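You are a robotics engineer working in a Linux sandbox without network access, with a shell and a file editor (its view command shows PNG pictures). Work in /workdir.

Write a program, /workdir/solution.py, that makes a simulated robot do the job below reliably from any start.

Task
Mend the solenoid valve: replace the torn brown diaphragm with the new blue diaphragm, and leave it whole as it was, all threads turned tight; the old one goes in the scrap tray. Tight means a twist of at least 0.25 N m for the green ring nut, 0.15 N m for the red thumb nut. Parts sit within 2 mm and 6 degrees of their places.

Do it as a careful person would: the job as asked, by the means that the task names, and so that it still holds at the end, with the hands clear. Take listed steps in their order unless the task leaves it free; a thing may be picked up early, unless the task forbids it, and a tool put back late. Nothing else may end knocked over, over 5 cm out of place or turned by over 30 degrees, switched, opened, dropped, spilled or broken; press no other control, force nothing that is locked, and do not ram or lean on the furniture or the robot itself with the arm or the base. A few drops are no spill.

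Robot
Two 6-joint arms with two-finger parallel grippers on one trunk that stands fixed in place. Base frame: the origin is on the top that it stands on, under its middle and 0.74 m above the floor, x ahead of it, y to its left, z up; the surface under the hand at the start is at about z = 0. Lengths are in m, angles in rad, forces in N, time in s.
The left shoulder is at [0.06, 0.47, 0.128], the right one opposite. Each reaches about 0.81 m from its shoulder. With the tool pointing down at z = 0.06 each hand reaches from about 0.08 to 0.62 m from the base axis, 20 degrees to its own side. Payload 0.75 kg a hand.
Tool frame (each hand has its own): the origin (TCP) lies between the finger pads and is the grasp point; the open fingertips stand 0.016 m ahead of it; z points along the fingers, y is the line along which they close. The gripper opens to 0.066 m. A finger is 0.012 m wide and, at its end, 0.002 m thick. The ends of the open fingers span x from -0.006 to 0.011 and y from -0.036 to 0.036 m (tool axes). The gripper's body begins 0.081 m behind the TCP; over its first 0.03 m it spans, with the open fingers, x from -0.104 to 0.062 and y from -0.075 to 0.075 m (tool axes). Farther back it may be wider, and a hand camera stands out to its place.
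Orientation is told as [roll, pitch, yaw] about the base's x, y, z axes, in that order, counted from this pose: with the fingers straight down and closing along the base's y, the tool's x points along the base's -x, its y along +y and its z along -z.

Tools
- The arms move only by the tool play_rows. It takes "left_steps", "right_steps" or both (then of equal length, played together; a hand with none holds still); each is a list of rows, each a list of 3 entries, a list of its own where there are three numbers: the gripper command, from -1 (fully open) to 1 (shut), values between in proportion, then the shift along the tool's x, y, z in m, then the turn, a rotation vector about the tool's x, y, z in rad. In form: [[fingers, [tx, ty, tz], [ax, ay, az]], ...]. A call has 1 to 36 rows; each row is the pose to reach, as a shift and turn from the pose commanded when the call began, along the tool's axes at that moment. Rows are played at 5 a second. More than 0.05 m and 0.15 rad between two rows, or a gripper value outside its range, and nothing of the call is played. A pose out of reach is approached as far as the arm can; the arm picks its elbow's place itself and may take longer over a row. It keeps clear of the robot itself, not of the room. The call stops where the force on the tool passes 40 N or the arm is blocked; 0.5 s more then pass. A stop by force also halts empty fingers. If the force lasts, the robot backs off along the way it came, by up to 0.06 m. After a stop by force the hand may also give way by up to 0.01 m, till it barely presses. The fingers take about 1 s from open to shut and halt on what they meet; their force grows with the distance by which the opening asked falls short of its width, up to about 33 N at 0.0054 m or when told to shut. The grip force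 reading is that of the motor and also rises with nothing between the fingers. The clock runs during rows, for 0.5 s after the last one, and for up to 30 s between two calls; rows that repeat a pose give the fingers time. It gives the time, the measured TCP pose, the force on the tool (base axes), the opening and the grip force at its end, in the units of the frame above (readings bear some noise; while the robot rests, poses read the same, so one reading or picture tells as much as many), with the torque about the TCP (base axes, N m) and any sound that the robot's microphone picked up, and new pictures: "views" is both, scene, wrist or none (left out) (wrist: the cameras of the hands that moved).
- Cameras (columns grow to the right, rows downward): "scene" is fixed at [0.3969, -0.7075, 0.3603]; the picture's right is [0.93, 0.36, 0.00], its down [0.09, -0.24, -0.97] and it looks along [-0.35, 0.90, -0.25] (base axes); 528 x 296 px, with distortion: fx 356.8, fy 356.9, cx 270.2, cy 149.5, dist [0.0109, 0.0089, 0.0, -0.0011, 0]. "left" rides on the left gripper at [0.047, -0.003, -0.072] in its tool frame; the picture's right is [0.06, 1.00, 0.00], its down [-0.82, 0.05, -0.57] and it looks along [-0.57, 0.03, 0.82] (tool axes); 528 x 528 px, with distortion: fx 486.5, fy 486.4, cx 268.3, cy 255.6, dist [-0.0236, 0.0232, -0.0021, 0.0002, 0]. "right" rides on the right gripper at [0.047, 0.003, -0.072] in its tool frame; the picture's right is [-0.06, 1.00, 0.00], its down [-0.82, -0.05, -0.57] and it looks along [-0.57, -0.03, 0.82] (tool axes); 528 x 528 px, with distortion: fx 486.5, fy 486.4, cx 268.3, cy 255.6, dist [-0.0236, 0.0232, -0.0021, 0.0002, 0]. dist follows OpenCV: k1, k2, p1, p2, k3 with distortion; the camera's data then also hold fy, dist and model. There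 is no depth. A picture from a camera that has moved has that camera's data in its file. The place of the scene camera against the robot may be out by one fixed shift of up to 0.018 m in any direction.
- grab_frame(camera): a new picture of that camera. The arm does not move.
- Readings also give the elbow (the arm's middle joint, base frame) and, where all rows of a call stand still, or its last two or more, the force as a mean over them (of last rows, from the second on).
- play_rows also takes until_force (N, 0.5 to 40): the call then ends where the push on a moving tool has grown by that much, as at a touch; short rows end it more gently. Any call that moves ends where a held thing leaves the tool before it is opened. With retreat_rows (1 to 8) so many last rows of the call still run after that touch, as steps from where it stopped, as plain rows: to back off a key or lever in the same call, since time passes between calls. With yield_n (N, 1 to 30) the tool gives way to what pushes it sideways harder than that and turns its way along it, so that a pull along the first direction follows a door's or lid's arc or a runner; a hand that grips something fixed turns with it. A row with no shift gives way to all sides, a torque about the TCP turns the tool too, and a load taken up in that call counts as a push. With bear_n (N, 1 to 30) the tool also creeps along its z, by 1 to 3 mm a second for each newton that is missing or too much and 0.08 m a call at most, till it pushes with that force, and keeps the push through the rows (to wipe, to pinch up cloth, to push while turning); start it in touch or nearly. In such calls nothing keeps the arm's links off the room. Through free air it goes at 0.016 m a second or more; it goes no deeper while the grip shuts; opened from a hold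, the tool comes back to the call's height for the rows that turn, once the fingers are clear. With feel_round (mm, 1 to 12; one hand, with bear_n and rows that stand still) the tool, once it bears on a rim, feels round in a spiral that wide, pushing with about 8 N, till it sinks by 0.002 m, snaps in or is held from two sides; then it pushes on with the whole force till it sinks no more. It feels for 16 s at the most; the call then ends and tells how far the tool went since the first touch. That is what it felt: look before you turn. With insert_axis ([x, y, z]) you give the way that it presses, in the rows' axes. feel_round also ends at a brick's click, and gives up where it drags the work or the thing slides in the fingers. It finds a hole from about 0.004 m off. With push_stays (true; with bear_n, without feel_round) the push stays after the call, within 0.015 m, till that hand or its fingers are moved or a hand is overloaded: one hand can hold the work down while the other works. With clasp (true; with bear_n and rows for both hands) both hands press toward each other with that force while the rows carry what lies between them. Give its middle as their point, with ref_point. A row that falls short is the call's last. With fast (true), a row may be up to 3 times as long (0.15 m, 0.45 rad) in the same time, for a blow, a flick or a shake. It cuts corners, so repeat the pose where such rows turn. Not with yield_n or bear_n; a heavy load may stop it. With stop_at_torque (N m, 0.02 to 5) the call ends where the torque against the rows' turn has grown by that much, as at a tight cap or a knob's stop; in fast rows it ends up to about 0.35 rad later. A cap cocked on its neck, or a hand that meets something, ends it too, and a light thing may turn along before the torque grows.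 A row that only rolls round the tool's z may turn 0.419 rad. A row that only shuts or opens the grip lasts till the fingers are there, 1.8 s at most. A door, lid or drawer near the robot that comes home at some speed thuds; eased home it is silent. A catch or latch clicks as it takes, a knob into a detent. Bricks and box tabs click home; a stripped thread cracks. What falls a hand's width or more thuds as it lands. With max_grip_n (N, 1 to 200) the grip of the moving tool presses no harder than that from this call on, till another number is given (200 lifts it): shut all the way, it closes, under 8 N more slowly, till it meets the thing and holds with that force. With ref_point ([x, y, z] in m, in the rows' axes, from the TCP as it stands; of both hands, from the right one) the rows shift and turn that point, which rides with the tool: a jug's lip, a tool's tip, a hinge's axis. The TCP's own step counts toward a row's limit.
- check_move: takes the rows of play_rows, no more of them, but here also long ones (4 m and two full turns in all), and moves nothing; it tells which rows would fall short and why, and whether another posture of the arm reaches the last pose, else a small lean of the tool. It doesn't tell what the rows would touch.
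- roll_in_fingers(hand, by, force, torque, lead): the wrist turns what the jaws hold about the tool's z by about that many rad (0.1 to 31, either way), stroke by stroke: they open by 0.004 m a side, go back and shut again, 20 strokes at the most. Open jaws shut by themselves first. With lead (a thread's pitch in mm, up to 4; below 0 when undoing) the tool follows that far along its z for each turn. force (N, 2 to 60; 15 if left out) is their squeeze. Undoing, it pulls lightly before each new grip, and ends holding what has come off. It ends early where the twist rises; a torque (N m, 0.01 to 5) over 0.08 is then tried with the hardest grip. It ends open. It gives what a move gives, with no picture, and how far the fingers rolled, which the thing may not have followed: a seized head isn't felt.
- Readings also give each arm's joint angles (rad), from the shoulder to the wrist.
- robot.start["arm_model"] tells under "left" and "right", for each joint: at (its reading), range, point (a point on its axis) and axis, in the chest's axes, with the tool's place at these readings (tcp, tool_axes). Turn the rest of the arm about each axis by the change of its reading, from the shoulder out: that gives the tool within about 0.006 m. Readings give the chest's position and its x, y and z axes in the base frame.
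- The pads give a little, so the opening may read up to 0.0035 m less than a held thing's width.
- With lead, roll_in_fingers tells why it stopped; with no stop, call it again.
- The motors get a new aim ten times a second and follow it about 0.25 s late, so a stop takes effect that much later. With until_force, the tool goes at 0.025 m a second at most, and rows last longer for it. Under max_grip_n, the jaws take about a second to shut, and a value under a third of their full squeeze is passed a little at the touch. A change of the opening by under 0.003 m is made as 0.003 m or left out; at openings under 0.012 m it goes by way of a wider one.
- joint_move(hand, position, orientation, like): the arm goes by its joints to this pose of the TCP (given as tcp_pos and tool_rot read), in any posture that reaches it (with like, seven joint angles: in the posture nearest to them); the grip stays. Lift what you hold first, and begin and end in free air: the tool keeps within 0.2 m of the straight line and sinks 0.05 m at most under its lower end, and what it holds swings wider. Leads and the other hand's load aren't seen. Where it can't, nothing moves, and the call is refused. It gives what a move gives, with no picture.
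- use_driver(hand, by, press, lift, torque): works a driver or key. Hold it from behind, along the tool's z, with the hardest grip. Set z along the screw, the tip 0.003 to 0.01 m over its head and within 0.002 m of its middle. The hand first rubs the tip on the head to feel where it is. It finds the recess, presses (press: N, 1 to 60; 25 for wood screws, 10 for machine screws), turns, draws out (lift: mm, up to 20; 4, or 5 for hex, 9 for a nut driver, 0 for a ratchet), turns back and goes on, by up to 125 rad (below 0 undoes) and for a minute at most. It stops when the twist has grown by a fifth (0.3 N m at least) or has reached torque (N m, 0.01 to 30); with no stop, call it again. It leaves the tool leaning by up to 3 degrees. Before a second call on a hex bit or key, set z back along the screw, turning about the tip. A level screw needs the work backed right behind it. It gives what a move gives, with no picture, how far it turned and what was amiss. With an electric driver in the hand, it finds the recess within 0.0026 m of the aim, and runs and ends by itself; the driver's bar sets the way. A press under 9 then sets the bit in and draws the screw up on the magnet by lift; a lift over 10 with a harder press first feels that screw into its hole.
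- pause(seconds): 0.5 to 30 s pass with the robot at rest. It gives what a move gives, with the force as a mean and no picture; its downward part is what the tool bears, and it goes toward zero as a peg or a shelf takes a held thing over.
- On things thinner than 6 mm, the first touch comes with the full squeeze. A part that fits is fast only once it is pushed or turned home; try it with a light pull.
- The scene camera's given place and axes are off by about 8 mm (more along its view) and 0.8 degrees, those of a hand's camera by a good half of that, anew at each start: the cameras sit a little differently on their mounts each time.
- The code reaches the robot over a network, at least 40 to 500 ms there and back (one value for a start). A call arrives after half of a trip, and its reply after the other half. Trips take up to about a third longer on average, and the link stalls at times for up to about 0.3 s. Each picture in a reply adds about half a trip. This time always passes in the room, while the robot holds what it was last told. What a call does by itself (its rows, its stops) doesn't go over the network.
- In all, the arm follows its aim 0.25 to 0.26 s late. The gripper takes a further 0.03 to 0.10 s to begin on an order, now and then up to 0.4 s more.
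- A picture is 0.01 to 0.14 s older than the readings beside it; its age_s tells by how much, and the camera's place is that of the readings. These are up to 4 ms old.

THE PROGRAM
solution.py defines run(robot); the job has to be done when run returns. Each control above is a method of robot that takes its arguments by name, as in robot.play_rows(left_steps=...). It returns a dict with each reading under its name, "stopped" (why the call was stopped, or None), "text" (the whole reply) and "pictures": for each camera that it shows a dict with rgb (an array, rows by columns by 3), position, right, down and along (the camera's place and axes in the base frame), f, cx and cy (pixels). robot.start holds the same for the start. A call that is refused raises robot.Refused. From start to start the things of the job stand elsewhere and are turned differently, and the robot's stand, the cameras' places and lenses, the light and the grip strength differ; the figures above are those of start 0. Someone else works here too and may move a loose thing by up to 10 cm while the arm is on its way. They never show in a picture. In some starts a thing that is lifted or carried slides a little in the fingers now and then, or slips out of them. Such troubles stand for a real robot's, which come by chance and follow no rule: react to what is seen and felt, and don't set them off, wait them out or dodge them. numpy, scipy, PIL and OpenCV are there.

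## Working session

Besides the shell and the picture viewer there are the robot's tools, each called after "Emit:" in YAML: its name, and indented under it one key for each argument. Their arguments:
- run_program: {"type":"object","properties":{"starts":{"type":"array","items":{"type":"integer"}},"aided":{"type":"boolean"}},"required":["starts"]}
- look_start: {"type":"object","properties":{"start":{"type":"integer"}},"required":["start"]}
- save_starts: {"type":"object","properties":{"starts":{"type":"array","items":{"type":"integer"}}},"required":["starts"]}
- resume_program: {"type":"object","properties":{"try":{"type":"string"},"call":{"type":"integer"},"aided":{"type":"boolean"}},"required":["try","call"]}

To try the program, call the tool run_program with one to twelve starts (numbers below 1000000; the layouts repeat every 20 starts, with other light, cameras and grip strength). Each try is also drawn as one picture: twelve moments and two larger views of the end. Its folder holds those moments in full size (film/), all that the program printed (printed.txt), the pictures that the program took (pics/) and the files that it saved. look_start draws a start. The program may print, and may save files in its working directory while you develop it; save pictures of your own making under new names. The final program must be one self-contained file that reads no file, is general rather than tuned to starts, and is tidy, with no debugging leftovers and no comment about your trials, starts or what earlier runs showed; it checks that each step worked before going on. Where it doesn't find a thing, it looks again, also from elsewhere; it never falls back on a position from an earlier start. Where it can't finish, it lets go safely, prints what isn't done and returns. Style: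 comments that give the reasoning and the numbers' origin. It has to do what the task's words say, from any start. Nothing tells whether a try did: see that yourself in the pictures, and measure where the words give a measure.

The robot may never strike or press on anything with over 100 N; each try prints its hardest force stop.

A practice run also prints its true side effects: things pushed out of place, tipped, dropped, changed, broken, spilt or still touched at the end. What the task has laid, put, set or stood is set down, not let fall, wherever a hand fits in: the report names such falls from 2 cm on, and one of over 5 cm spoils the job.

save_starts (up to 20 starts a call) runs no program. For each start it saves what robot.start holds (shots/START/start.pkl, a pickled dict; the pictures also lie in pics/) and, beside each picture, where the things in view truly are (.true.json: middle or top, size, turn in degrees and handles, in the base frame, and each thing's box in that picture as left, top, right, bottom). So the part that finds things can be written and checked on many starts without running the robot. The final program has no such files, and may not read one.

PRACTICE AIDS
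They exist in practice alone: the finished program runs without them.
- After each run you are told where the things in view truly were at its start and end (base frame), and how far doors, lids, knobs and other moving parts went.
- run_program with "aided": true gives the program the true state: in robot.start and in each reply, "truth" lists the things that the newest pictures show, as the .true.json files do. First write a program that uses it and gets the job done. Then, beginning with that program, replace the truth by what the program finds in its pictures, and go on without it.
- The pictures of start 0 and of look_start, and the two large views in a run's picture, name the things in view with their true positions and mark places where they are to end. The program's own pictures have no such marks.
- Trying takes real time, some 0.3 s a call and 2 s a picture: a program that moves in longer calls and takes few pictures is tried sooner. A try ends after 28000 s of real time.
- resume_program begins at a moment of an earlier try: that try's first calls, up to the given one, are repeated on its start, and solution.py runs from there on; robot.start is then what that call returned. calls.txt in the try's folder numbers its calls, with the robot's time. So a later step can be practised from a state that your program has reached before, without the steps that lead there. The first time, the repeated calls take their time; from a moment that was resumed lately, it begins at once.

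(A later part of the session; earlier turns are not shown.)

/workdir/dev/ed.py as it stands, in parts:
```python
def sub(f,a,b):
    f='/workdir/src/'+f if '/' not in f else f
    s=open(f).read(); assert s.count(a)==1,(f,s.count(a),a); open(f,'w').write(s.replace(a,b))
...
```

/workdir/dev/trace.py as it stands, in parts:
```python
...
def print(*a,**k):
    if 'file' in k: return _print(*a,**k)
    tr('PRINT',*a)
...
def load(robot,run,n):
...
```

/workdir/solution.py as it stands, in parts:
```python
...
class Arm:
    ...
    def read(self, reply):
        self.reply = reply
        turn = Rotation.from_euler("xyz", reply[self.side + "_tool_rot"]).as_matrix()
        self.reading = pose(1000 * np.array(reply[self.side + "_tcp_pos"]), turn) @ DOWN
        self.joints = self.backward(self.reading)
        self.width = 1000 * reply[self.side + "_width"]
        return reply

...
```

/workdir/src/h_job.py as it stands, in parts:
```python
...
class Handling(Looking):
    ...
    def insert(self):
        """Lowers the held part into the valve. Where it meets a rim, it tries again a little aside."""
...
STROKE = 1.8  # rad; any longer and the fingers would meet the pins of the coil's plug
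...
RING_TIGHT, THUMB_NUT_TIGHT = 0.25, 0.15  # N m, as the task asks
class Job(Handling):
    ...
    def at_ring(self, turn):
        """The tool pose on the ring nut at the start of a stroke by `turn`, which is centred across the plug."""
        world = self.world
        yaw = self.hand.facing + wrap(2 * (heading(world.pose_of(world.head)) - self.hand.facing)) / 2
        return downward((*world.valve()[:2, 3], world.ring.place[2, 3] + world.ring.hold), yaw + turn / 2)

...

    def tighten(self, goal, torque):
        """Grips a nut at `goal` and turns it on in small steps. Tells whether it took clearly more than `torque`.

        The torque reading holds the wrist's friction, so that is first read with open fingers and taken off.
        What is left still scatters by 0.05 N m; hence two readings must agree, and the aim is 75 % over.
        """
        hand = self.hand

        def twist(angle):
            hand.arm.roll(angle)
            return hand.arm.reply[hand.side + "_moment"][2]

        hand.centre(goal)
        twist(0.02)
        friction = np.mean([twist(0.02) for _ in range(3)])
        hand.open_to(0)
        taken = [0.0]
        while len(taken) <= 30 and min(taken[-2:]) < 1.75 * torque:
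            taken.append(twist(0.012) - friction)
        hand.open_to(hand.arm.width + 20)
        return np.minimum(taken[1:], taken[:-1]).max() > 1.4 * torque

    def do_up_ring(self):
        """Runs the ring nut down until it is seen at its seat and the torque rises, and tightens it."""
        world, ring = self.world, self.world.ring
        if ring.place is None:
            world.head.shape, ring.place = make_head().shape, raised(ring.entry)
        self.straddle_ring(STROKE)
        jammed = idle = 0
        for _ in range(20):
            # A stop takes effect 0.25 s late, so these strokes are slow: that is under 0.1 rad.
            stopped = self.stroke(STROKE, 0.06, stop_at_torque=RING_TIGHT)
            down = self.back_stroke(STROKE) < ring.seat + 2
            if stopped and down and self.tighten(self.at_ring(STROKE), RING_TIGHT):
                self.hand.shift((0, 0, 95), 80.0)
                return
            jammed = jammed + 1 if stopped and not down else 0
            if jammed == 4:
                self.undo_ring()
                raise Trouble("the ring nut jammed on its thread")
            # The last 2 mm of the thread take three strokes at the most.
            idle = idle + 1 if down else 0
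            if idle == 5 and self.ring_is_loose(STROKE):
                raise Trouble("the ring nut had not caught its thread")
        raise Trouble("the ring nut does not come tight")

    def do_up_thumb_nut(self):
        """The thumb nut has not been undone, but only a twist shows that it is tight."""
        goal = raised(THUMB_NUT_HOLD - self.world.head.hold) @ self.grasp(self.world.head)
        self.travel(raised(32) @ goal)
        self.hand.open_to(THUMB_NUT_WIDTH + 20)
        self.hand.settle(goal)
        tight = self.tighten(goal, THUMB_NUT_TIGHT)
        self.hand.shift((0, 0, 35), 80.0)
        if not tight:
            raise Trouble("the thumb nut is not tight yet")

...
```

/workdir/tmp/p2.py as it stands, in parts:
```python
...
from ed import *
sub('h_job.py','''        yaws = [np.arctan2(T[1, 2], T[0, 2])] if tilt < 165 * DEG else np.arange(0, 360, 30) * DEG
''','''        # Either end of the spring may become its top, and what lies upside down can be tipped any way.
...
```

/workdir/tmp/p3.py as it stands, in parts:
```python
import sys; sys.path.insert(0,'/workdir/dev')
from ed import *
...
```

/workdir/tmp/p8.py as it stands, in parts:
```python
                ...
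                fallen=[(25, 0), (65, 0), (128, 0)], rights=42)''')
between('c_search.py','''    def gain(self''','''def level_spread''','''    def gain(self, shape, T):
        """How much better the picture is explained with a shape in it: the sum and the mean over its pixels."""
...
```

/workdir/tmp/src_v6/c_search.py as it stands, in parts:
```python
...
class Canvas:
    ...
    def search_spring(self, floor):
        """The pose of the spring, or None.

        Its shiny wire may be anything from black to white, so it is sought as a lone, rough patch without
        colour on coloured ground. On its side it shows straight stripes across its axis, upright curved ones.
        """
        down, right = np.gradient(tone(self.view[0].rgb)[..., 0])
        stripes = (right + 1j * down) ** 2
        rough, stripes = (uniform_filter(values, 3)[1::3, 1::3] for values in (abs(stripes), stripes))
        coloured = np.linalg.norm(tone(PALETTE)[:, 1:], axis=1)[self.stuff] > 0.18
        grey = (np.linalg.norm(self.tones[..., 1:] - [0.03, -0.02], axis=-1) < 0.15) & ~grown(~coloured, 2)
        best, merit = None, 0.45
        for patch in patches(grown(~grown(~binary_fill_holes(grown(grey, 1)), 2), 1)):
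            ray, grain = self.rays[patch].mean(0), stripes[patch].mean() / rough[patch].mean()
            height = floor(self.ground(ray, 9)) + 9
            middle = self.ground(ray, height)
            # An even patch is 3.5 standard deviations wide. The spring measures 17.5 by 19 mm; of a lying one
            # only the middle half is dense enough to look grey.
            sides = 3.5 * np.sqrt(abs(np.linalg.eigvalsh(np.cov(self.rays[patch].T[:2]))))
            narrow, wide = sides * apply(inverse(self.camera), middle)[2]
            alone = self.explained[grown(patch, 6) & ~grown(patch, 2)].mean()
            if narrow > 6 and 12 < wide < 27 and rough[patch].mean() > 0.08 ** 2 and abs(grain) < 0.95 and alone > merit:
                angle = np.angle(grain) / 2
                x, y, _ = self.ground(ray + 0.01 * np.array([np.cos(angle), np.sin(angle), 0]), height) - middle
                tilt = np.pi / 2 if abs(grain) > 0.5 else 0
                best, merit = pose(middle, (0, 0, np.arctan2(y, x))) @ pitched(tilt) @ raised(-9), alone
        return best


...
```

```bash
cd /workdir && cat > tmp/p4.py <<'E'
import sys; sys.path.insert(0,'/workdir/dev')
from ed import *
sub('c_search.py','''            if narrow > 6 and 12 < wide < 27 and rough[patch].mean() > 0.08 ** 2 and abs(grain) < 0.95 and alone > merit:
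''','''            wiry = rough[patch].mean() > 0.08 ** 2 and abs(grain) < 0.95
            if narrow > 6 and 12 < wide < 27 and wiry and alone > merit:
''')
sub('h_job.py','def tighten(self, goal, torque):','def tighten(self, name, goal, torque):')
sub('h_job.py','''        return np.minimum(taken[1:], taken[:-1]).max() > 1.4 * torque
''','''        most = np.minimum(taken[1:], taken[:-1]).max()
        print(f"The {name} took {most:.2f} N m ({torque} N m are asked for).")
        return most > 1.4 * torque
''')
sub('h_job.py','self.tighten(self.at_ring(STROKE), RING_TIGHT)','self.tighten(ring.name, self.at_ring(STROKE), RING_TIGHT)')
sub('h_job.py','self.tighten(goal, THUMB_NUT_TIGHT)','self.tighten("red thumb nut", goal, THUMB_NUT_TIGHT)')
E
python3 tmp/p4.py; cat src/*.py > solution.py; awk 'length>120{print FILENAME":"FNR": "length}' solution.py
cat > dev/lint.py <<'E'
import ast,re,builtins,collections
src=open('/workdir/solution.py').read(); t=ast.parse(src)
used=collections.Counter()
for n in ast.walk(t):
    if isinstance(n,ast.Name) and isinstance(n.ctx,ast.Load): used[n.id]+=1
    if isinstance(n,ast.Attribute) and isinstance(n.ctx,ast.Load): used[n.attr]+=1
defs=set()
for n in ast.walk(t):
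    if isinstance(n,(ast.FunctionDef,ast.ClassDef)): defs.add(n.name)
    if isinstance(n,ast.alias): defs.add(n.asname or n.name)
    if isinstance(n,ast.Name) and isinstance(n.ctx,ast.Store): defs.add(n.id)
    if isinstance(n,ast.Attribute) and isinstance(n.ctx,ast.Store): defs.add(n.attr)
    if isinstance(n,ast.arg): defs.add(n.arg)
print('unused',sorted(d for d in defs if not used[d]))
print('undefined',sorted({n.id for n in ast.walk(t) if isinstance(n,ast.Name) and n.id not in defs and not hasattr(builtins,n.id)}))
print('attrs',sorted({n.attr for n in ast.walk(t) if isinstance(n,ast.Attribute) and n.attr not in defs and isinstance(n.value,ast.Name) and n.value.id in('self','hand','world','part','thing','shot','ring','head')}))
for f in ast.walk(t):
    if isinstance(f,ast.FunctionDef):
        st={n.id for n in ast.walk(f) if isinstance(n,ast.Name) and isinstance(n.ctx,ast.Store)}|{a.arg for a in f.args.args}
        ld={n.id for n in ast.walk(f) if isinstance(n,ast.Name) and isinstance(n.ctx,ast.Load)}
        if st-ld-{'_'}: print(f.name,st-ld-{'_'})
print('blank',[src[:m.start()].count('\n') for m in re.finditer(r'\n\n\n\n|[^\n]\n\n# ------',src)])
E
python3 dev/lint.py; ls runs/060_start152
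```

```text
unused ['_']
undefined ['refusal', 'trouble']
attrs []
on_valve {'self'}
blank [16]
calls.txt
film
film.png
fits.pkl
log.pkl
pics
printed.txt
solution.py
st_s122.pkl
st_s142.pkl
st_s162.pkl
st_s183.pkl
st_s240.pkl
st_s25.pkl
st_s270.pkl
st_s306.pkl
st_s335.pkl
st_s374.pkl
st_s491.pkl
trace.txt
```

Emit:
run_program:
  starts: [200,201,202,203,204,205,206,207,208,209]

```text
start 200: the program ran to its end; ended at 802 s after 466 calls; force stops 0; side effects: none; picture: runs/067_start200/film.png
truly, at the start (base frame, m): new blue diaphragm middle [0.134, -0.232, 0.013], turned -95.0 degrees; grey valve bonnet middle [0.15, 0.0, 0.097], turned 90.0 degrees; solenoid coil middle [0.15, 0.009, 0.11], turned 90.0 degrees; green ring nut middle [0.15, 0.0, 0.065], turned 90.0 degrees; red thumb nut middle [0.15, 0.0, 0.13], turned 90.0 degrees; scrap tray middle [0.112, 0.259, 0.018], turned 74.0 degrees
truly, at the end (base frame, m): grey valve bonnet middle [0.15, 0.001, 0.097], turned 89.0 degrees; solenoid coil middle [0.15, 0.01, 0.11], turned 89.0 degrees; green ring nut middle [0.15, 0.0, 0.065], turned 140.0 degrees; red thumb nut middle [0.15, 0.001, 0.13], turned 89.0 degrees; torn brown diaphragm middle [0.113, 0.259, 0.017], turned 59.0 degrees; scrap tray top [0.112, 0.259, 0.004], turned 74.0 degrees; scrap tray middle [0.112, 0.259, 0.018], turned 74.0 degrees
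The green ring nut took 0.49 N m (0.25 N m are asked for).
The red thumb nut took 0.29 N m (0.15 N m are asked for).
The valve is mended.

start 201: the program ran to its end; ended at 1013 s after 553 calls; force stops 0; side effects: none; picture: runs/067_start201/film.png
truly, at the start (base frame, m): new blue diaphragm middle [0.289, 0.274, 0.013], turned 39.0 degrees; grey valve bonnet middle [0.25, 0.0, 0.097], turned -90.0 degrees; solenoid coil middle [0.25, -0.009, 0.11], turned -90.0 degrees; green ring nut middle [0.25, 0.0, 0.065], turned -90.0 degrees; red thumb nut middle [0.25, 0.0, 0.13], turned -90.0 degrees; leaflet middle [0.513, -0.024, 0.133], turned -110.0 degrees; scrap tray middle [0.139, -0.252, 0.018], turned -56.0 degrees
truly, at the end (base frame, m): grey valve bonnet middle [0.25, -0.001, 0.097], turned -91.0 degrees; solenoid coil middle [0.25, -0.01, 0.11], turned -91.0 degrees; green ring nut middle [0.25, 0.0, 0.065], turned 53.0 degrees; red thumb nut middle [0.25, -0.001, 0.13], turned -93.0 degrees; torn brown diaphragm middle [0.14, -0.25, 0.017], turned -88.0 degrees; scrap tray middle [0.139, -0.252, 0.018], turned -56.0 degrees
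The green ring nut took 0.47 N m (0.25 N m are asked for).
Trouble: the hand did not get to its place
The red thumb nut took 0.28 N m (0.15 N m are asked for).
The valve is mended.

start 202: the program ran to its end; ended at 770 s after 512 calls; force stops 0; side effects: none; picture: runs/067_start202/film.png
truly, at the start (base frame, m): new blue diaphragm middle [0.324, 0.136, 0.013], turned -22.0 degrees; grey valve bonnet middle [0.2, 0.05, 0.097], turned -90.0 degrees; solenoid coil middle [0.2, 0.041, 0.11], turned -90.0 degrees; green ring nut middle [0.2, 0.05, 0.065], turned -90.0 degrees; red thumb nut middle [0.2, 0.05, 0.13], turned -90.0 degrees; scrap tray top [0.25, -0.178, 0.004], turned -71.0 degrees; scrap tray middle [0.25, -0.178, 0.018], turned -71.0 degrees; leaflet middle [0.532, -0.066, 0.133], turned -104.0 degrees
truly, at the end (base frame, m): grey valve bonnet middle [0.2, 0.051, 0.097], turned -91.0 degrees; solenoid coil middle [0.2, 0.041, 0.11], turned -91.0 degrees; green ring nut middle [0.2, 0.05, 0.065], turned 51.0 degrees; red thumb nut middle [0.2, 0.051, 0.13], turned -92.0 degrees; torn brown diaphragm middle [0.249, -0.175, 0.017], turned -90.0 degrees; scrap tray middle [0.25, -0.178, 0.018], turned -71.0 degrees
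Trouble: the new blue diaphragm had moved
The green ring nut took 0.48 N m (0.25 N m are asked for).
The red thumb nut took 0.33 N m (0.15 N m are asked for).
The valve is mended.

start 203: the program ran to its end; ended at 696 s after 460 calls; force stops 0; side effects: none; picture: runs/067_start203/film.png
truly, at the start (base frame, m): new blue diaphragm middle [0.185, 0.276, 0.013], turned -102.0 degrees; grey valve bonnet middle [0.2, 0.05, 0.097], turned -90.0 degrees; solenoid coil middle [0.2, 0.041, 0.11], turned -90.0 degrees; green ring nut middle [0.2, 0.05, 0.065], turned -90.0 degrees; red thumb nut middle [0.2, 0.05, 0.13], turned -90.0 degrees; leaflet middle [0.457, 0.063, 0.133], turned -80.0 degrees; scrap tray middle [0.198, -0.231, 0.018], turned -113.0 degrees
truly, at the end (base frame, m): grey valve bonnet middle [0.2, 0.049, 0.097], turned -90.0 degrees; solenoid coil middle [0.2, 0.04, 0.11], turned -90.0 degrees; green ring nut middle [0.2, 0.05, 0.065], turned 31.0 degrees; red thumb nut middle [0.2, 0.049, 0.13], turned -91.0 degrees; torn brown diaphragm middle [0.197, -0.228, 0.017], turned -90.0 degrees; scrap tray top [0.196, -0.229, 0.004], turned -114.0 degrees; scrap tray middle [0.196, -0.229, 0.018], turned -114.0 degrees
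The green ring nut took 0.50 N m (0.25 N m are asked for).
The red thumb nut took 0.30 N m (0.15 N m are asked for).
The valve is mended.

start 204: the program ran to its end; ended at 754 s after 517 calls; force stops 0; side effects: none; picture: runs/067_start204/film.png
truly, at the start (base frame, m): new blue diaphragm middle [0.137, 0.047, 0.013], turned -46.0 degrees; grey valve bonnet middle [0.3, 0.15, 0.097], turned -90.0 degrees; solenoid coil middle [0.3, 0.141, 0.11], turned -90.0 degrees; green ring nut middle [0.3, 0.15, 0.065], turned -90.0 degrees; red thumb nut middle [0.3, 0.15, 0.13], turned -90.0 degrees; leaflet middle [0.621, 0.097, 0.133], turned -96.0 degrees
truly, at the end (base frame, m): grey valve bonnet middle [0.3, 0.15, 0.097], turned -90.0 degrees; solenoid coil middle [0.3, 0.141, 0.11], turned -90.0 degrees; green ring nut middle [0.3, 0.15, 0.065], turned 52.0 degrees; red thumb nut middle [0.3, 0.15, 0.13], turned -90.0 degrees; torn brown diaphragm middle [0.336, -0.1, 0.017], turned -90.0 degrees
Trouble: the spring had moved
The green ring nut took 0.50 N m (0.25 N m are asked for).
The red thumb nut took 0.31 N m (0.15 N m are asked for).
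The valve is mended.

start 205: the program ran to its end; ended at 758 s after 473 calls; force stops 0; side effects: none; picture: runs/067_start205/film.png
truly, at the start (base frame, m): new blue diaphragm middle [0.14, 0.049, 0.013], turned -165.0 degrees; grey valve bonnet middle [0.3, 0.15, 0.097], turned -90.0 degrees; solenoid coil middle [0.3, 0.141, 0.11], turned -90.0 degrees; green ring nut middle [0.3, 0.15, 0.065], turned -90.0 degrees; red thumb nut middle [0.3, 0.15, 0.13], turned -90.0 degrees; scrap tray top [0.241, -0.085, 0.004], turned -75.0 degrees; leaflet middle [0.487, 0.041, 0.133], turned -91.0 degrees; scrap tray middle [0.241, -0.085, 0.018], turned -75.0 degrees
truly, at the end (base frame, m): grey valve bonnet middle [0.3, 0.15, 0.097], turned -90.0 degrees; solenoid coil middle [0.3, 0.141, 0.11], turned -90.0 degrees; green ring nut middle [0.3, 0.15, 0.065], turned 49.0 degrees; red thumb nut middle [0.3, 0.15, 0.13], turned -91.0 degrees; torn brown diaphragm middle [0.242, -0.084, 0.017], turned -66.0 degrees; scrap tray top [0.241, -0.085, 0.004], turned -75.0 degrees; scrap tray middle [0.241, -0.085, 0.018], turned -75.0 degrees
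Trouble: the new blue diaphragm had moved
The green ring nut took 0.46 N m (0.25 N m are asked for).
The red thumb nut took 0.30 N m (0.15 N m are asked for).
The valve is mended.

start 206: the program ran to its end; ended at 743 s after 488 calls; force stops 0; side effects: none; picture: runs/067_start206/film.png
truly, at the start (base frame, m): new blue diaphragm middle [0.231, -0.167, 0.013], turned 92.0 degrees; grey valve bonnet middle [0.1, 0.0, 0.097], turned 90.0 degrees; solenoid coil middle [0.1, 0.009, 0.11], turned 90.0 degrees; green ring nut middle [0.1, 0.0, 0.065], turned 90.0 degrees; red thumb nut middle [0.1, 0.0, 0.13], turned 90.0 degrees; scrap tray middle [0.092, 0.25, 0.018], turned 106.0 degrees
truly, at the end (base frame, m): grey valve bonnet middle [0.101, 0.0, 0.097], turned 89.0 degrees; solenoid coil middle [0.101, 0.009, 0.11], turned 89.0 degrees; green ring nut middle [0.1, 0.0, 0.065], turned -127.0 degrees; red thumb nut middle [0.101, 0.0, 0.13], turned 89.0 degrees; torn brown diaphragm middle [0.091, 0.251, 0.017], turned 45.0 degrees; scrap tray top [0.092, 0.249, 0.004], turned 106.0 degrees; scrap tray middle [0.092, 0.249, 0.018], turned 106.0 degrees
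The green ring nut took 0.51 N m (0.25 N m are asked for).
The red thumb nut took 0.28 N m (0.15 N m are asked for).
The valve is mended.

start 207: the program ran to its end; ended at 842 s after 527 calls; force stops 0; side effects: none; picture: runs/067_start207/film.png
truly, at the start (base frame, m): new blue diaphragm middle [0.246, 0.247, 0.013], turned -46.0 degrees; grey valve bonnet middle [0.2, -0.05, 0.097], turned -90.0 degrees; solenoid coil middle [0.2, -0.059, 0.11], turned -90.0 degrees; green ring nut middle [0.2, -0.05, 0.065], turned -90.0 degrees; red thumb nut middle [0.2, -0.05, 0.13], turned -90.0 degrees; scrap tray top [0.274, -0.266, 0.004], turned -128.0 degrees; leaflet middle [0.475, 0.085, 0.133], turned -107.0 degrees; scrap tray middle [0.274, -0.266, 0.018], turned -128.0 degrees
truly, at the end (base frame, m): new blue diaphragm middle [0.2, -0.051, 0.071], turned -38.0 degrees; white backing plate middle [0.2, -0.051, 0.067], turned -90.0 degrees; valve spring middle [0.199, -0.05, 0.083], turned -91.0 degrees; grey valve bonnet middle [0.2, -0.05, 0.097], turned -90.0 degrees; solenoid coil middle [0.2, -0.059, 0.11], turned -90.0 degrees; green ring nut middle [0.2, -0.05, 0.065], turned 55.0 degrees; red thumb nut middle [0.2, -0.05, 0.13], turned -91.0 degrees; torn brown diaphragm middle [0.276, -0.264, 0.017], turned -90.0 degrees; scrap tray top [0.274, -0.266, 0.004], turned -128.0 degrees; scrap tray middle [0.274, -0.266, 0.018], turned -128.0 degrees
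Trouble: the new blue diaphragm had moved
The green ring nut took 0.54 N m (0.25 N m are asked for).
The red thumb nut took 0.27 N m (0.15 N m are asked for).
The valve is mended.

start 208: the program ran to its end; ended at 968 s after 524 calls; force stops 0; side effects: none; picture: runs/067_start208/film.png
truly, at the start (base frame, m): new blue diaphragm middle [0.075, 0.18, 0.013], turned 34.0 degrees; grey valve bonnet middle [0.3, 0.05, 0.097], turned -90.0 degrees; solenoid coil middle [0.3, 0.041, 0.11], turned -90.0 degrees; green ring nut middle [0.3, 0.05, 0.065], turned -90.0 degrees; red thumb nut middle [0.3, 0.05, 0.13], turned -90.0 degrees; scrap tray top [0.302, -0.174, 0.004], turned -80.0 degrees; scrap tray middle [0.302, -0.174, 0.018], turned -80.0 degrees; leaflet middle [0.661, -0.05, 0.133], turned -93.0 degrees
truly, at the end (base frame, m): grey valve bonnet middle [0.3, 0.05, 0.097], turned -90.0 degrees; solenoid coil middle [0.3, 0.041, 0.11], turned -90.0 degrees; green ring nut middle [0.3, 0.05, 0.065], turned 52.0 degrees; red thumb nut middle [0.3, 0.05, 0.13], turned -91.0 degrees; torn brown diaphragm middle [0.303, -0.172, 0.017], turned -68.0 degrees; scrap tray top [0.303, -0.174, 0.004], turned -80.0 degrees; scrap tray middle [0.303, -0.174, 0.018], turned -80.0 degrees
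The green ring nut took 0.47 N m (0.25 N m are asked for).
The red thumb nut took 0.34 N m (0.15 N m are asked for).
The valve is mended.

start 209: the program ran to its end; ended at 718 s after 476 calls; force stops 0; side effects: none; picture: runs/067_start209/film.png
truly, at the start (base frame, m): new blue diaphragm middle [0.109, -0.155, 0.013], turned -118.0 degrees; grey valve bonnet middle [0.15, 0.1, 0.097], turned 90.0 degrees; solenoid coil middle [0.15, 0.109, 0.11], turned 90.0 degrees; green ring nut middle [0.15, 0.1, 0.065], turned 90.0 degrees; red thumb nut middle [0.15, 0.1, 0.13], turned 90.0 degrees; scrap tray top [0.015, 0.251, 0.004], turned 91.0 degrees; scrap tray middle [0.015, 0.251, 0.018], turned 91.0 degrees
truly, at the end (base frame, m): grey valve bonnet middle [0.15, 0.1, 0.097], turned 90.0 degrees; solenoid coil middle [0.15, 0.109, 0.11], turned 90.0 degrees; green ring nut middle [0.15, 0.1, 0.065], turned 140.0 degrees; red thumb nut middle [0.15, 0.1, 0.13], turned 89.0 degrees; torn brown diaphragm middle [0.014, 0.251, 0.017], turned 90.0 degrees; scrap tray top [0.015, 0.251, 0.004], turned 91.0 degrees; scrap tray middle [0.015, 0.251, 0.018], turned 91.0 degrees
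The green ring nut took 0.45 N m (0.25 N m are asked for).
The red thumb nut took 0.31 N m (0.15 N m are asked for).
The valve is mended.
```

View /workdir/runs/067_start201/film.png

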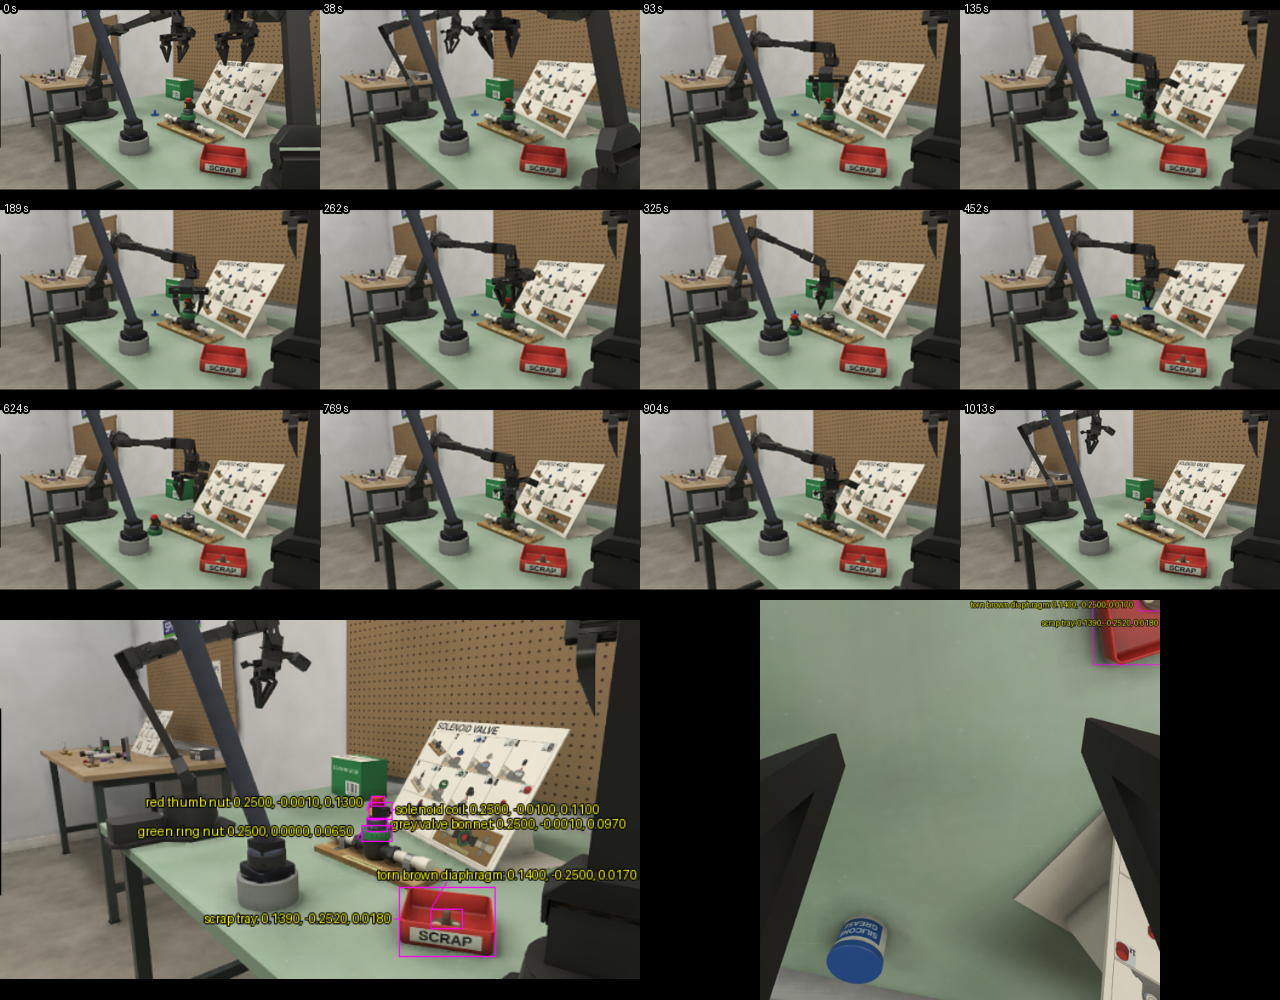

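```bash
cd /workdir && tail -75 runs/067_start201/calls.txt | cut -c1-170; ls runs/067_start201/pics | wc -l; ls runs/067_start201/pics | tail -4; ls runs/067_start201 runs/067_start201/film
```

```text
479 885.3 s play_rows
480 887.3 s play_rows
481 888.7 s play_rows
482 896.2 s play_rows
483 897.6 s play_rows
484 899.6 s play_rows
485 900.0 s grab_frame
486 901.8 s play_rows
487 903.9 s play_rows
488 905.2 s play_rows
489 910.2 s play_rows
490 911.3 s joint_move
491 912.6 s play_rows
492 914.2 s play_rows
493 914.6 s grab_frame
494 916.2 s play_rows
495 917.3 s play_rows
496 918.5 s play_rows
497 919.6 s play_rows
498 921.7 s play_rows
499 922.9 s play_rows
500 924.0 s play_rows
501 925.2 s play_rows
502 926.3 s play_rows
503 927.6 s play_rows
504 928.8 s play_rows
505 930.1 s play_rows
506 933.0 s play_rows
507 936.0 s play_rows
508 937.9 s play_rows
509 939.8 s play_rows
510 941.4 s play_rows
511 942.7 s play_rows
512 944.1 s play_rows
513 946.2 s play_rows
514 948.2 s play_rows
515 949.7 s play_rows
516 951.2 s play_rows
517 952.7 s play_rows
518 954.8 s play_rows
519 956.8 s play_rows
520 958.3 s play_rows
521 959.6 s play_rows
522 961.0 s play_rows
523 962.5 s play_rows
524 964.7 s play_rows
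525 966.4 s play_rows
526 968.1 s play_rows
527 969.9 s play_rows
528 971.8 s play_rows
529 973.4 s play_rows
530 974.7 s play_rows
531 976.0 s play_rows
532 978.2 s play_rows
533 980.2 s play_rows
534 981.8 s play_rows
535 983.3 s play_rows
536 984.6 s play_rows
537 986.0 s play_rows
538 987.2 s play_rows
539 988.3 s play_rows
540 989.5 s play_rows
541 991.2 s play_rows
542 992.3 s play_rows
543 993.4 s play_rows
544 994.6 s play_rows
545 995.7 s play_rows
546 996.8 s play_rows
547 998.6 s play_rows
548 1000.8 s play_rows
549 1003.1 s play_rows
550 1003.5 s grab_frame
551 1007.2 s play_rows
552 1007.7 s grab_frame
553 1012.6 s play_rows
160
605_left.json
605_left.png
607_left.json
607_left.png
runs/067_start201:
calls.txt
film
film.png
pics
printed.txt
solution.py

runs/067_start201/film:
00_0s.png
01_38s.png
02_93s.png
03_135s.png
04_189s.png
05_262s.png
06_325s.png
07_452s.png
08_624s.png
09_769s.png
10_904s.png
11_1013s.png
```

```bash
cd /workdir && cat runs/067_start201/pics/605_left.json | head -c 600; echo; cat > dev/seatpics.py <<'E'
import glob,json,sys,numpy as np,cv2
cols=[]
for d in sorted(glob.glob('/workdir/runs/%s*'%sys.argv[1])):
    fs=sorted(glob.glob(d+'/pics/*.json'),key=lambda f:int(f.split('/')[-1].split('_')[0]))
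    fs=[f for f in fs if 'scene' not in f and 'true' not in f]
    J=[json.load(open(f)) for f in fs]
    low=[i for i,j in enumerate(J) if j['along'][2]>-0.68]
    firsts=[i for i in low if i-1 not in low]
    # the spring's check is the third picture after the run of close ones that follows the plate's
    n=[int(f.split('/')[-1].split('_')[0]) for f in fs]
    a,b=firsts[-3],firsts[-2]
    pairs=[i for i in range(a+3,b-1) if n[i+1]-n[i]==2 and np.dot(J[i]['right'],J[i+1]['right'])<0.8 and J[i]['position'][2]>0.18 and abs(J[i]['position'][2]-J[i+1]['position'][2])<0.01]
    pick=[firsts[-4],firsts[-3],pairs[-1] if pairs else a,firsts[-1]]
    ims=[]
    for k,i in enumerate(pick):
        im=cv2.imread(fs[i][:-4]+'png'); h=(95,95,105,190)[k]; cy=(262,262,380,290)[k]
        ims.append(cv2.resize(im[cy-h:cy+h,268-h:268+h],(150,150),interpolation=cv2.INTER_AREA))
    col=np.vstack(ims); cv2.putText(col,d[-3:],(2,14),0,0.5,(0,255,255)); cols.append(col)
cv2.imwrite('/workdir/tmp/seat_%s.png'%sys.argv[1],np.hstack(cols))
E
python3 dev/seatpics.py 067
```

```text
{"position": [0.2503, 0.1409, 0.1929], "right": [0.9981, -0.0407, 0.0471], "down": [-0.062, -0.5899, 0.8051], "along": [-0.005, -0.8064, -0.5914], "f": 486.5, "cx": 268.3, "cy": 255.6, "fy": 486.4, "dist": [-0.0236, 0.0232, -0.0021, 0.0002, 0], "model": "radial", "age_s": 0.063}
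```

View /workdir/tmp/seat_067.png

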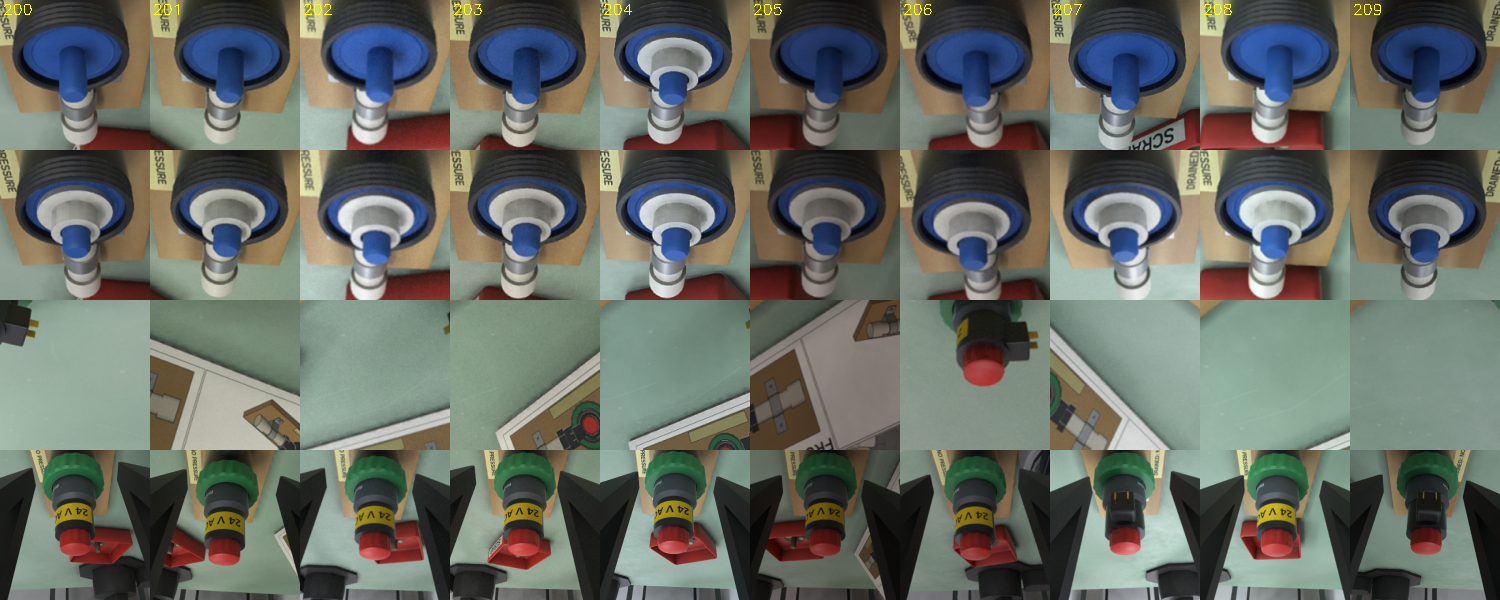

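```bash
cd /workdir && sed -i 's/cy=(262,262,380,290)/cy=(262,262,140,262)/; s/im\[cy-h:cy+h,268-h:268+h\]/im[cy-h:cy+h,268-h:268+h][::-1,::-1]/' dev/seatpics.py && python3 dev/seatpics.py 067; cp -r src tmp/src_v7; cp solution.py tmp/solution_v7.py
```

```text
(no output)
```

View /workdir/tmp/seat_067.png

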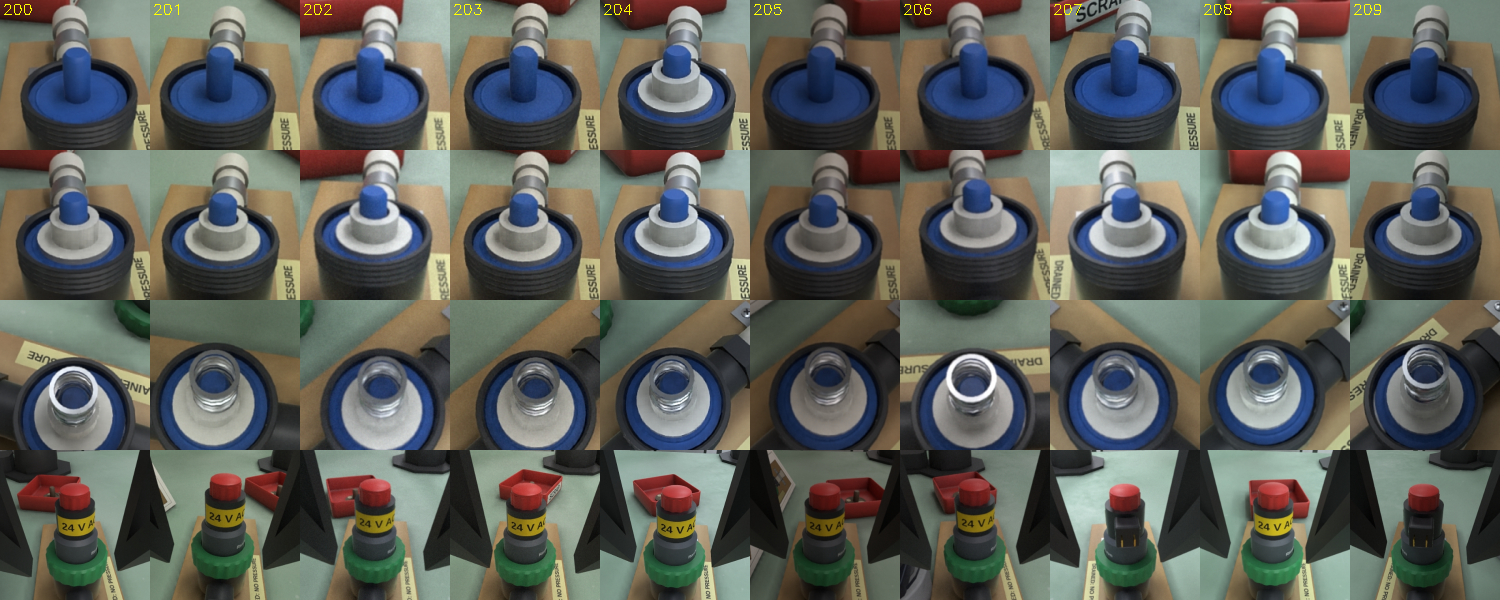

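Emit:
run_program:
  starts: [210,211,212,213,214,215,216,217,218,219]

```text
start 210: the program ran to its end; ended at 799 s after 468 calls; force stops 0; side effects: none; picture: runs/068_start210/film.png
truly, at the start (base frame, m): new blue diaphragm middle [0.131, 0.183, 0.013], turned 63.0 degrees; grey valve bonnet middle [0.3, 0.05, 0.097], turned -90.0 degrees; solenoid coil middle [0.3, 0.041, 0.11], turned -90.0 degrees; green ring nut middle [0.3, 0.05, 0.065], turned -90.0 degrees; red thumb nut middle [0.3, 0.05, 0.13], turned -90.0 degrees; scrap tray top [0.392, -0.192, 0.004], turned -121.0 degrees; scrap tray middle [0.392, -0.192, 0.018], turned -121.0 degrees; leaflet middle [0.615, 0.165, 0.133], turned -102.0 degrees
truly, at the end (base frame, m): grey valve bonnet middle [0.3, 0.05, 0.097], turned -90.0 degrees; solenoid coil middle [0.3, 0.04, 0.11], turned -90.0 degrees; green ring nut middle [0.3, 0.05, 0.065], turned 53.0 degrees; red thumb nut middle [0.3, 0.05, 0.13], turned -91.0 degrees; torn brown diaphragm middle [0.392, -0.191, 0.017], turned -99.0 degrees; scrap tray middle [0.393, -0.191, 0.018], turned -121.0 degrees
The green ring nut took 0.44 N m (0.25 N m are asked for).
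The red thumb nut took 0.28 N m (0.15 N m are asked for).
The valve is mended.

start 211: the program ran to its end; ended at 742 s after 486 calls; force stops 0; side effects: none; picture: runs/068_start211/film.png
truly, at the start (base frame, m): new blue diaphragm middle [0.259, 0.254, 0.013], turned 42.0 degrees; grey valve bonnet middle [0.15, 0.0, 0.097], turned -90.0 degrees; solenoid coil middle [0.15, -0.009, 0.11], turned -90.0 degrees; green ring nut middle [0.15, 0.0, 0.065], turned -90.0 degrees; red thumb nut middle [0.15, 0.0, 0.13], turned -90.0 degrees; scrap tray top [0.108, -0.244, 0.004], turned -59.0 degrees; leaflet middle [0.502, 0.001, 0.133], turned -77.0 degrees; scrap tray middle [0.108, -0.244, 0.018], turned -59.0 degrees
truly, at the end (base frame, m): grey valve bonnet middle [0.15, 0.0, 0.097], turned -90.0 degrees; solenoid coil middle [0.15, -0.009, 0.11], turned -90.0 degrees; green ring nut middle [0.15, 0.0, 0.065], turned -47.0 degrees; red thumb nut middle [0.15, 0.0, 0.13], turned -91.0 degrees; torn brown diaphragm middle [0.109, -0.241, 0.017], turned -67.0 degrees; scrap tray top [0.108, -0.244, 0.004], turned -59.0 degrees; scrap tray middle [0.108, -0.244, 0.018], turned -59.0 degrees; valve box middle [0.565, 0.5, 0.065], turned -96.0 degrees; silicone grease tub middle [0.555, -0.44, 0.03], turned -75.0 degrees
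The green ring nut took 0.47 N m (0.25 N m are asked for).
The red thumb nut took 0.30 N m (0.15 N m are asked for).
The valve is mended.

start 212: the program ran to its end; ended at 707 s after 474 calls; force stops 0; side effects: none; picture: runs/068_start212/film.png
truly, at the start (base frame, m): new blue diaphragm middle [0.114, 0.223, 0.013], turned -132.0 degrees; grey valve bonnet middle [0.25, 0.0, 0.097], turned -90.0 degrees; solenoid coil middle [0.25, -0.009, 0.11], turned -90.0 degrees; green ring nut middle [0.25, 0.0, 0.065], turned -90.0 degrees; red thumb nut middle [0.25, 0.0, 0.13], turned -90.0 degrees; scrap tray middle [0.222, -0.262, 0.018], turned -60.0 degrees; leaflet middle [0.581, -0.11, 0.133], turned -105.0 degrees
truly, at the end (base frame, m): grey valve bonnet middle [0.25, 0.0, 0.097], turned -90.0 degrees; solenoid coil middle [0.25, -0.009, 0.11], turned -90.0 degrees; green ring nut middle [0.25, 0.0, 0.065], turned 55.0 degrees; red thumb nut middle [0.25, 0.0, 0.13], turned -90.0 degrees; torn brown diaphragm middle [0.224, -0.26, 0.017], turned -90.0 degrees; scrap tray top [0.223, -0.261, 0.004], turned -60.0 degrees; scrap tray middle [0.223, -0.261, 0.018], turned -60.0 degrees
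Trouble: the white backing plate had moved
The green ring nut took 0.46 N m (0.25 N m are asked for).
The red thumb nut took 0.28 N m (0.15 N m are asked for).
The valve is mended.

start 213: the program ran to its end; ended at 833 s after 501 calls; force stops 0; side effects: none; picture: runs/068_start213/film.png
truly, at the start (base frame, m): new blue diaphragm middle [0.137, 0.185, 0.013], turned -6.0 degrees; grey valve bonnet middle [0.3, 0.15, 0.097], turned -90.0 degrees; solenoid coil middle [0.3, 0.141, 0.11], turned -90.0 degrees; green ring nut middle [0.3, 0.15, 0.065], turned -90.0 degrees; red thumb nut middle [0.3, 0.15, 0.13], turned -90.0 degrees; leaflet middle [0.517, 0.281, 0.133], turned -99.0 degrees
truly, at the end (base frame, m): grey valve bonnet middle [0.3, 0.15, 0.097], turned -90.0 degrees; solenoid coil middle [0.3, 0.141, 0.11], turned -90.0 degrees; green ring nut middle [0.3, 0.15, 0.065], turned 52.0 degrees; red thumb nut middle [0.3, 0.15, 0.13], turned -91.0 degrees; torn brown diaphragm middle [0.23, -0.109, 0.017], turned -90.0 degrees; leaflet middle [0.517, 0.281, 0.133], turned -99.0 degrees; scrap tray middle [0.228, -0.108, 0.018], turned -81.0 degrees
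The green ring nut took 0.45 N m (0.25 N m are asked for).
The red thumb nut took 0.27 N m (0.15 N m are asked for).
The valve is mended.

start 214: the program ran to its end; ended at 916 s after 540 calls; force stops 0; side effects: none; picture: runs/068_start214/film.png
truly, at the start (base frame, m): new blue diaphragm middle [0.126, 0.172, 0.013], turned -66.0 degrees; grey valve bonnet middle [0.3, 0.05, 0.097], turned -90.0 degrees; solenoid coil middle [0.3, 0.041, 0.11], turned -90.0 degrees; green ring nut middle [0.3, 0.05, 0.065], turned -90.0 degrees; red thumb nut middle [0.3, 0.05, 0.13], turned -90.0 degrees; scrap tray top [0.305, -0.177, 0.004], turned -90.0 degrees; scrap tray middle [0.305, -0.177, 0.018], turned -90.0 degrees
truly, at the end (base frame, m): grey valve bonnet middle [0.3, 0.051, 0.097], turned -90.0 degrees; solenoid coil middle [0.3, 0.042, 0.11], turned -90.0 degrees; green ring nut middle [0.3, 0.05, 0.065], turned 49.0 degrees; red thumb nut middle [0.3, 0.051, 0.13], turned -91.0 degrees; torn brown diaphragm middle [0.306, -0.176, 0.017], turned -43.0 degrees; scrap tray top [0.306, -0.176, 0.004], turned -90.0 degrees; scrap tray middle [0.306, -0.176, 0.018], turned -90.0 degrees
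Trouble: the spring had moved
The green ring nut took 0.46 N m (0.25 N m are asked for).
The red thumb nut took 0.30 N m (0.15 N m are asked for).
The valve is mended.

start 215: the program ran to its end; ended at 730 s after 479 calls; force stops 0; side effects: none; picture: runs/068_start215/film.png
truly, at the start (base frame, m): new blue diaphragm middle [0.321, -0.021, 0.013], turned 176.0 degrees; grey valve bonnet middle [0.15, 0.0, 0.097], turned 90.0 degrees; solenoid coil middle [0.15, 0.009, 0.11], turned 90.0 degrees; green ring nut middle [0.15, 0.0, 0.065], turned 90.0 degrees; red thumb nut middle [0.15, 0.0, 0.13], turned 90.0 degrees; scrap tray top [0.134, 0.251, 0.004], turned 78.0 degrees; scrap tray middle [0.134, 0.251, 0.018], turned 78.0 degrees
truly, at the end (base frame, m): grey valve bonnet middle [0.151, 0.0, 0.097], turned 90.0 degrees; solenoid coil middle [0.151, 0.009, 0.11], turned 90.0 degrees; green ring nut middle [0.15, 0.0, 0.065], turned -125.0 degrees; red thumb nut middle [0.151, 0.0, 0.13], turned 90.0 degrees; torn brown diaphragm middle [0.136, 0.251, 0.017], turned 89.0 degrees; scrap tray top [0.135, 0.251, 0.004], turned 78.0 degrees; scrap tray middle [0.135, 0.251, 0.018], turned 78.0 degrees
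The green ring nut took 0.45 N m (0.25 N m are asked for).
The red thumb nut took 0.30 N m (0.15 N m are asked for).
The valve is mended.

start 216: the program ran to its end; ended at 720 s after 491 calls; force stops 0; side effects: none; picture: runs/068_start216/film.png
truly, at the start (base frame, m): new blue diaphragm middle [0.196, -0.224, 0.013], turned 38.0 degrees; grey valve bonnet middle [0.15, 0.0, 0.097], turned 90.0 degrees; solenoid coil middle [0.15, 0.009, 0.11], turned 90.0 degrees; green ring nut middle [0.15, 0.0, 0.065], turned 90.0 degrees; red thumb nut middle [0.15, 0.0, 0.13], turned 90.0 degrees; scrap tray middle [0.09, 0.229, 0.018], turned 118.0 degrees
truly, at the end (base frame, m): grey valve bonnet middle [0.15, 0.0, 0.097], turned 90.0 degrees; solenoid coil middle [0.15, 0.009, 0.11], turned 90.0 degrees; green ring nut middle [0.15, 0.0, 0.065], turned -128.0 degrees; red thumb nut middle [0.15, 0.0, 0.13], turned 88.0 degrees; torn brown diaphragm middle [0.09, 0.228, 0.017], turned 67.0 degrees; scrap tray top [0.09, 0.229, 0.004], turned 118.0 degrees; scrap tray middle [0.09, 0.229, 0.018], turned 118.0 degrees
The green ring nut took 0.51 N m (0.25 N m are asked for).
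The red thumb nut took 0.29 N m (0.15 N m are asked for).
The valve is mended.

start 217: the program ran to its end; ended at 776 s after 481 calls; force stops 0; side effects: none; picture: runs/068_start217/film.png
truly, at the start (base frame, m): new blue diaphragm middle [0.156, 0.188, 0.013], turned -114.0 degrees; grey valve bonnet middle [0.25, 0.1, 0.097], turned -90.0 degrees; solenoid coil middle [0.25, 0.091, 0.11], turned -90.0 degrees; green ring nut middle [0.25, 0.1, 0.065], turned -90.0 degrees; red thumb nut middle [0.25, 0.1, 0.13], turned -90.0 degrees; leaflet middle [0.498, 0.13, 0.133], turned -80.0 degrees; scrap tray middle [0.238, -0.171, 0.018], turned -76.0 degrees
truly, at the end (base frame, m): grey valve bonnet middle [0.249, 0.1, 0.097], turned -90.0 degrees; solenoid coil middle [0.249, 0.091, 0.11], turned -90.0 degrees; green ring nut middle [0.25, 0.1, 0.065], turned 54.0 degrees; red thumb nut middle [0.249, 0.1, 0.13], turned -92.0 degrees; torn brown diaphragm middle [0.239, -0.169, 0.017], turned -90.0 degrees; scrap tray middle [0.238, -0.171, 0.018], turned -76.0 degrees; leaflet middle [0.498, 0.13, 0.133], turned -80.0 degrees
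The green ring nut took 0.49 N m (0.25 N m are asked for).
The red thumb nut took 0.29 N m (0.15 N m are asked for).
The valve is mended.

start 218: the program ran to its end; ended at 759 s after 512 calls; force stops 0; side effects: none; picture: runs/068_start218/film.png
truly, at the start (base frame, m): new blue diaphragm middle [0.154, 0.166, 0.013], turned 133.0 degrees; grey valve bonnet middle [0.3, 0.05, 0.097], turned -90.0 degrees; solenoid coil middle [0.3, 0.041, 0.11], turned -90.0 degrees; green ring nut middle [0.3, 0.05, 0.065], turned -90.0 degrees; red thumb nut middle [0.3, 0.05, 0.13], turned -90.0 degrees; scrap tray top [0.236, -0.167, 0.004], turned -111.0 degrees; scrap tray middle [0.236, -0.167, 0.018], turned -111.0 degrees; leaflet middle [0.673, -0.084, 0.133], turned -84.0 degrees
truly, at the end (base frame, m): grey valve bonnet middle [0.3, 0.049, 0.097], turned -90.0 degrees; solenoid coil middle [0.3, 0.04, 0.11], turned -90.0 degrees; green ring nut middle [0.3, 0.05, 0.065], turned 54.0 degrees; red thumb nut middle [0.3, 0.049, 0.13], turned -92.0 degrees; torn brown diaphragm middle [0.236, -0.166, 0.017], turned -68.0 degrees; scrap tray top [0.236, -0.166, 0.004], turned -111.0 degrees; scrap tray middle [0.236, -0.166, 0.018], turned -111.0 degrees
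The green ring nut took 0.45 N m (0.25 N m are asked for).
The red thumb nut took 0.33 N m (0.15 N m are asked for).
The valve is mended.

start 219: the program ran to its end; ended at 786 s after 502 calls; force stops 0; side effects: none; picture: runs/068_start219/film.png
truly, at the start (base frame, m): new blue diaphragm middle [0.198, 0.253, 0.013], turned 81.0 degrees; grey valve bonnet middle [0.25, 0.0, 0.097], turned -90.0 degrees; solenoid coil middle [0.25, -0.009, 0.11], turned -90.0 degrees; green ring nut middle [0.25, 0.0, 0.065], turned -90.0 degrees; red thumb nut middle [0.25, 0.0, 0.13], turned -90.0 degrees; scrap tray top [0.137, -0.237, 0.004], turned -82.0 degrees; leaflet middle [0.524, 0.022, 0.133], turned -103.0 degrees; scrap tray middle [0.137, -0.237, 0.018], turned -82.0 degrees
truly, at the end (base frame, m): grey valve bonnet middle [0.25, 0.0, 0.097], turned -90.0 degrees; solenoid coil middle [0.25, -0.01, 0.11], turned -90.0 degrees; green ring nut middle [0.25, 0.0, 0.065], turned 47.0 degrees; red thumb nut middle [0.25, 0.0, 0.13], turned -91.0 degrees; torn brown diaphragm middle [0.138, -0.235, 0.017], turned -90.0 degrees; scrap tray top [0.137, -0.236, 0.004], turned -82.0 degrees; scrap tray middle [0.137, -0.236, 0.018], turned -82.0 degrees
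The green ring nut took 0.49 N m (0.25 N m are asked for).
The red thumb nut took 0.33 N m (0.15 N m are asked for).
The valve is mended.
```

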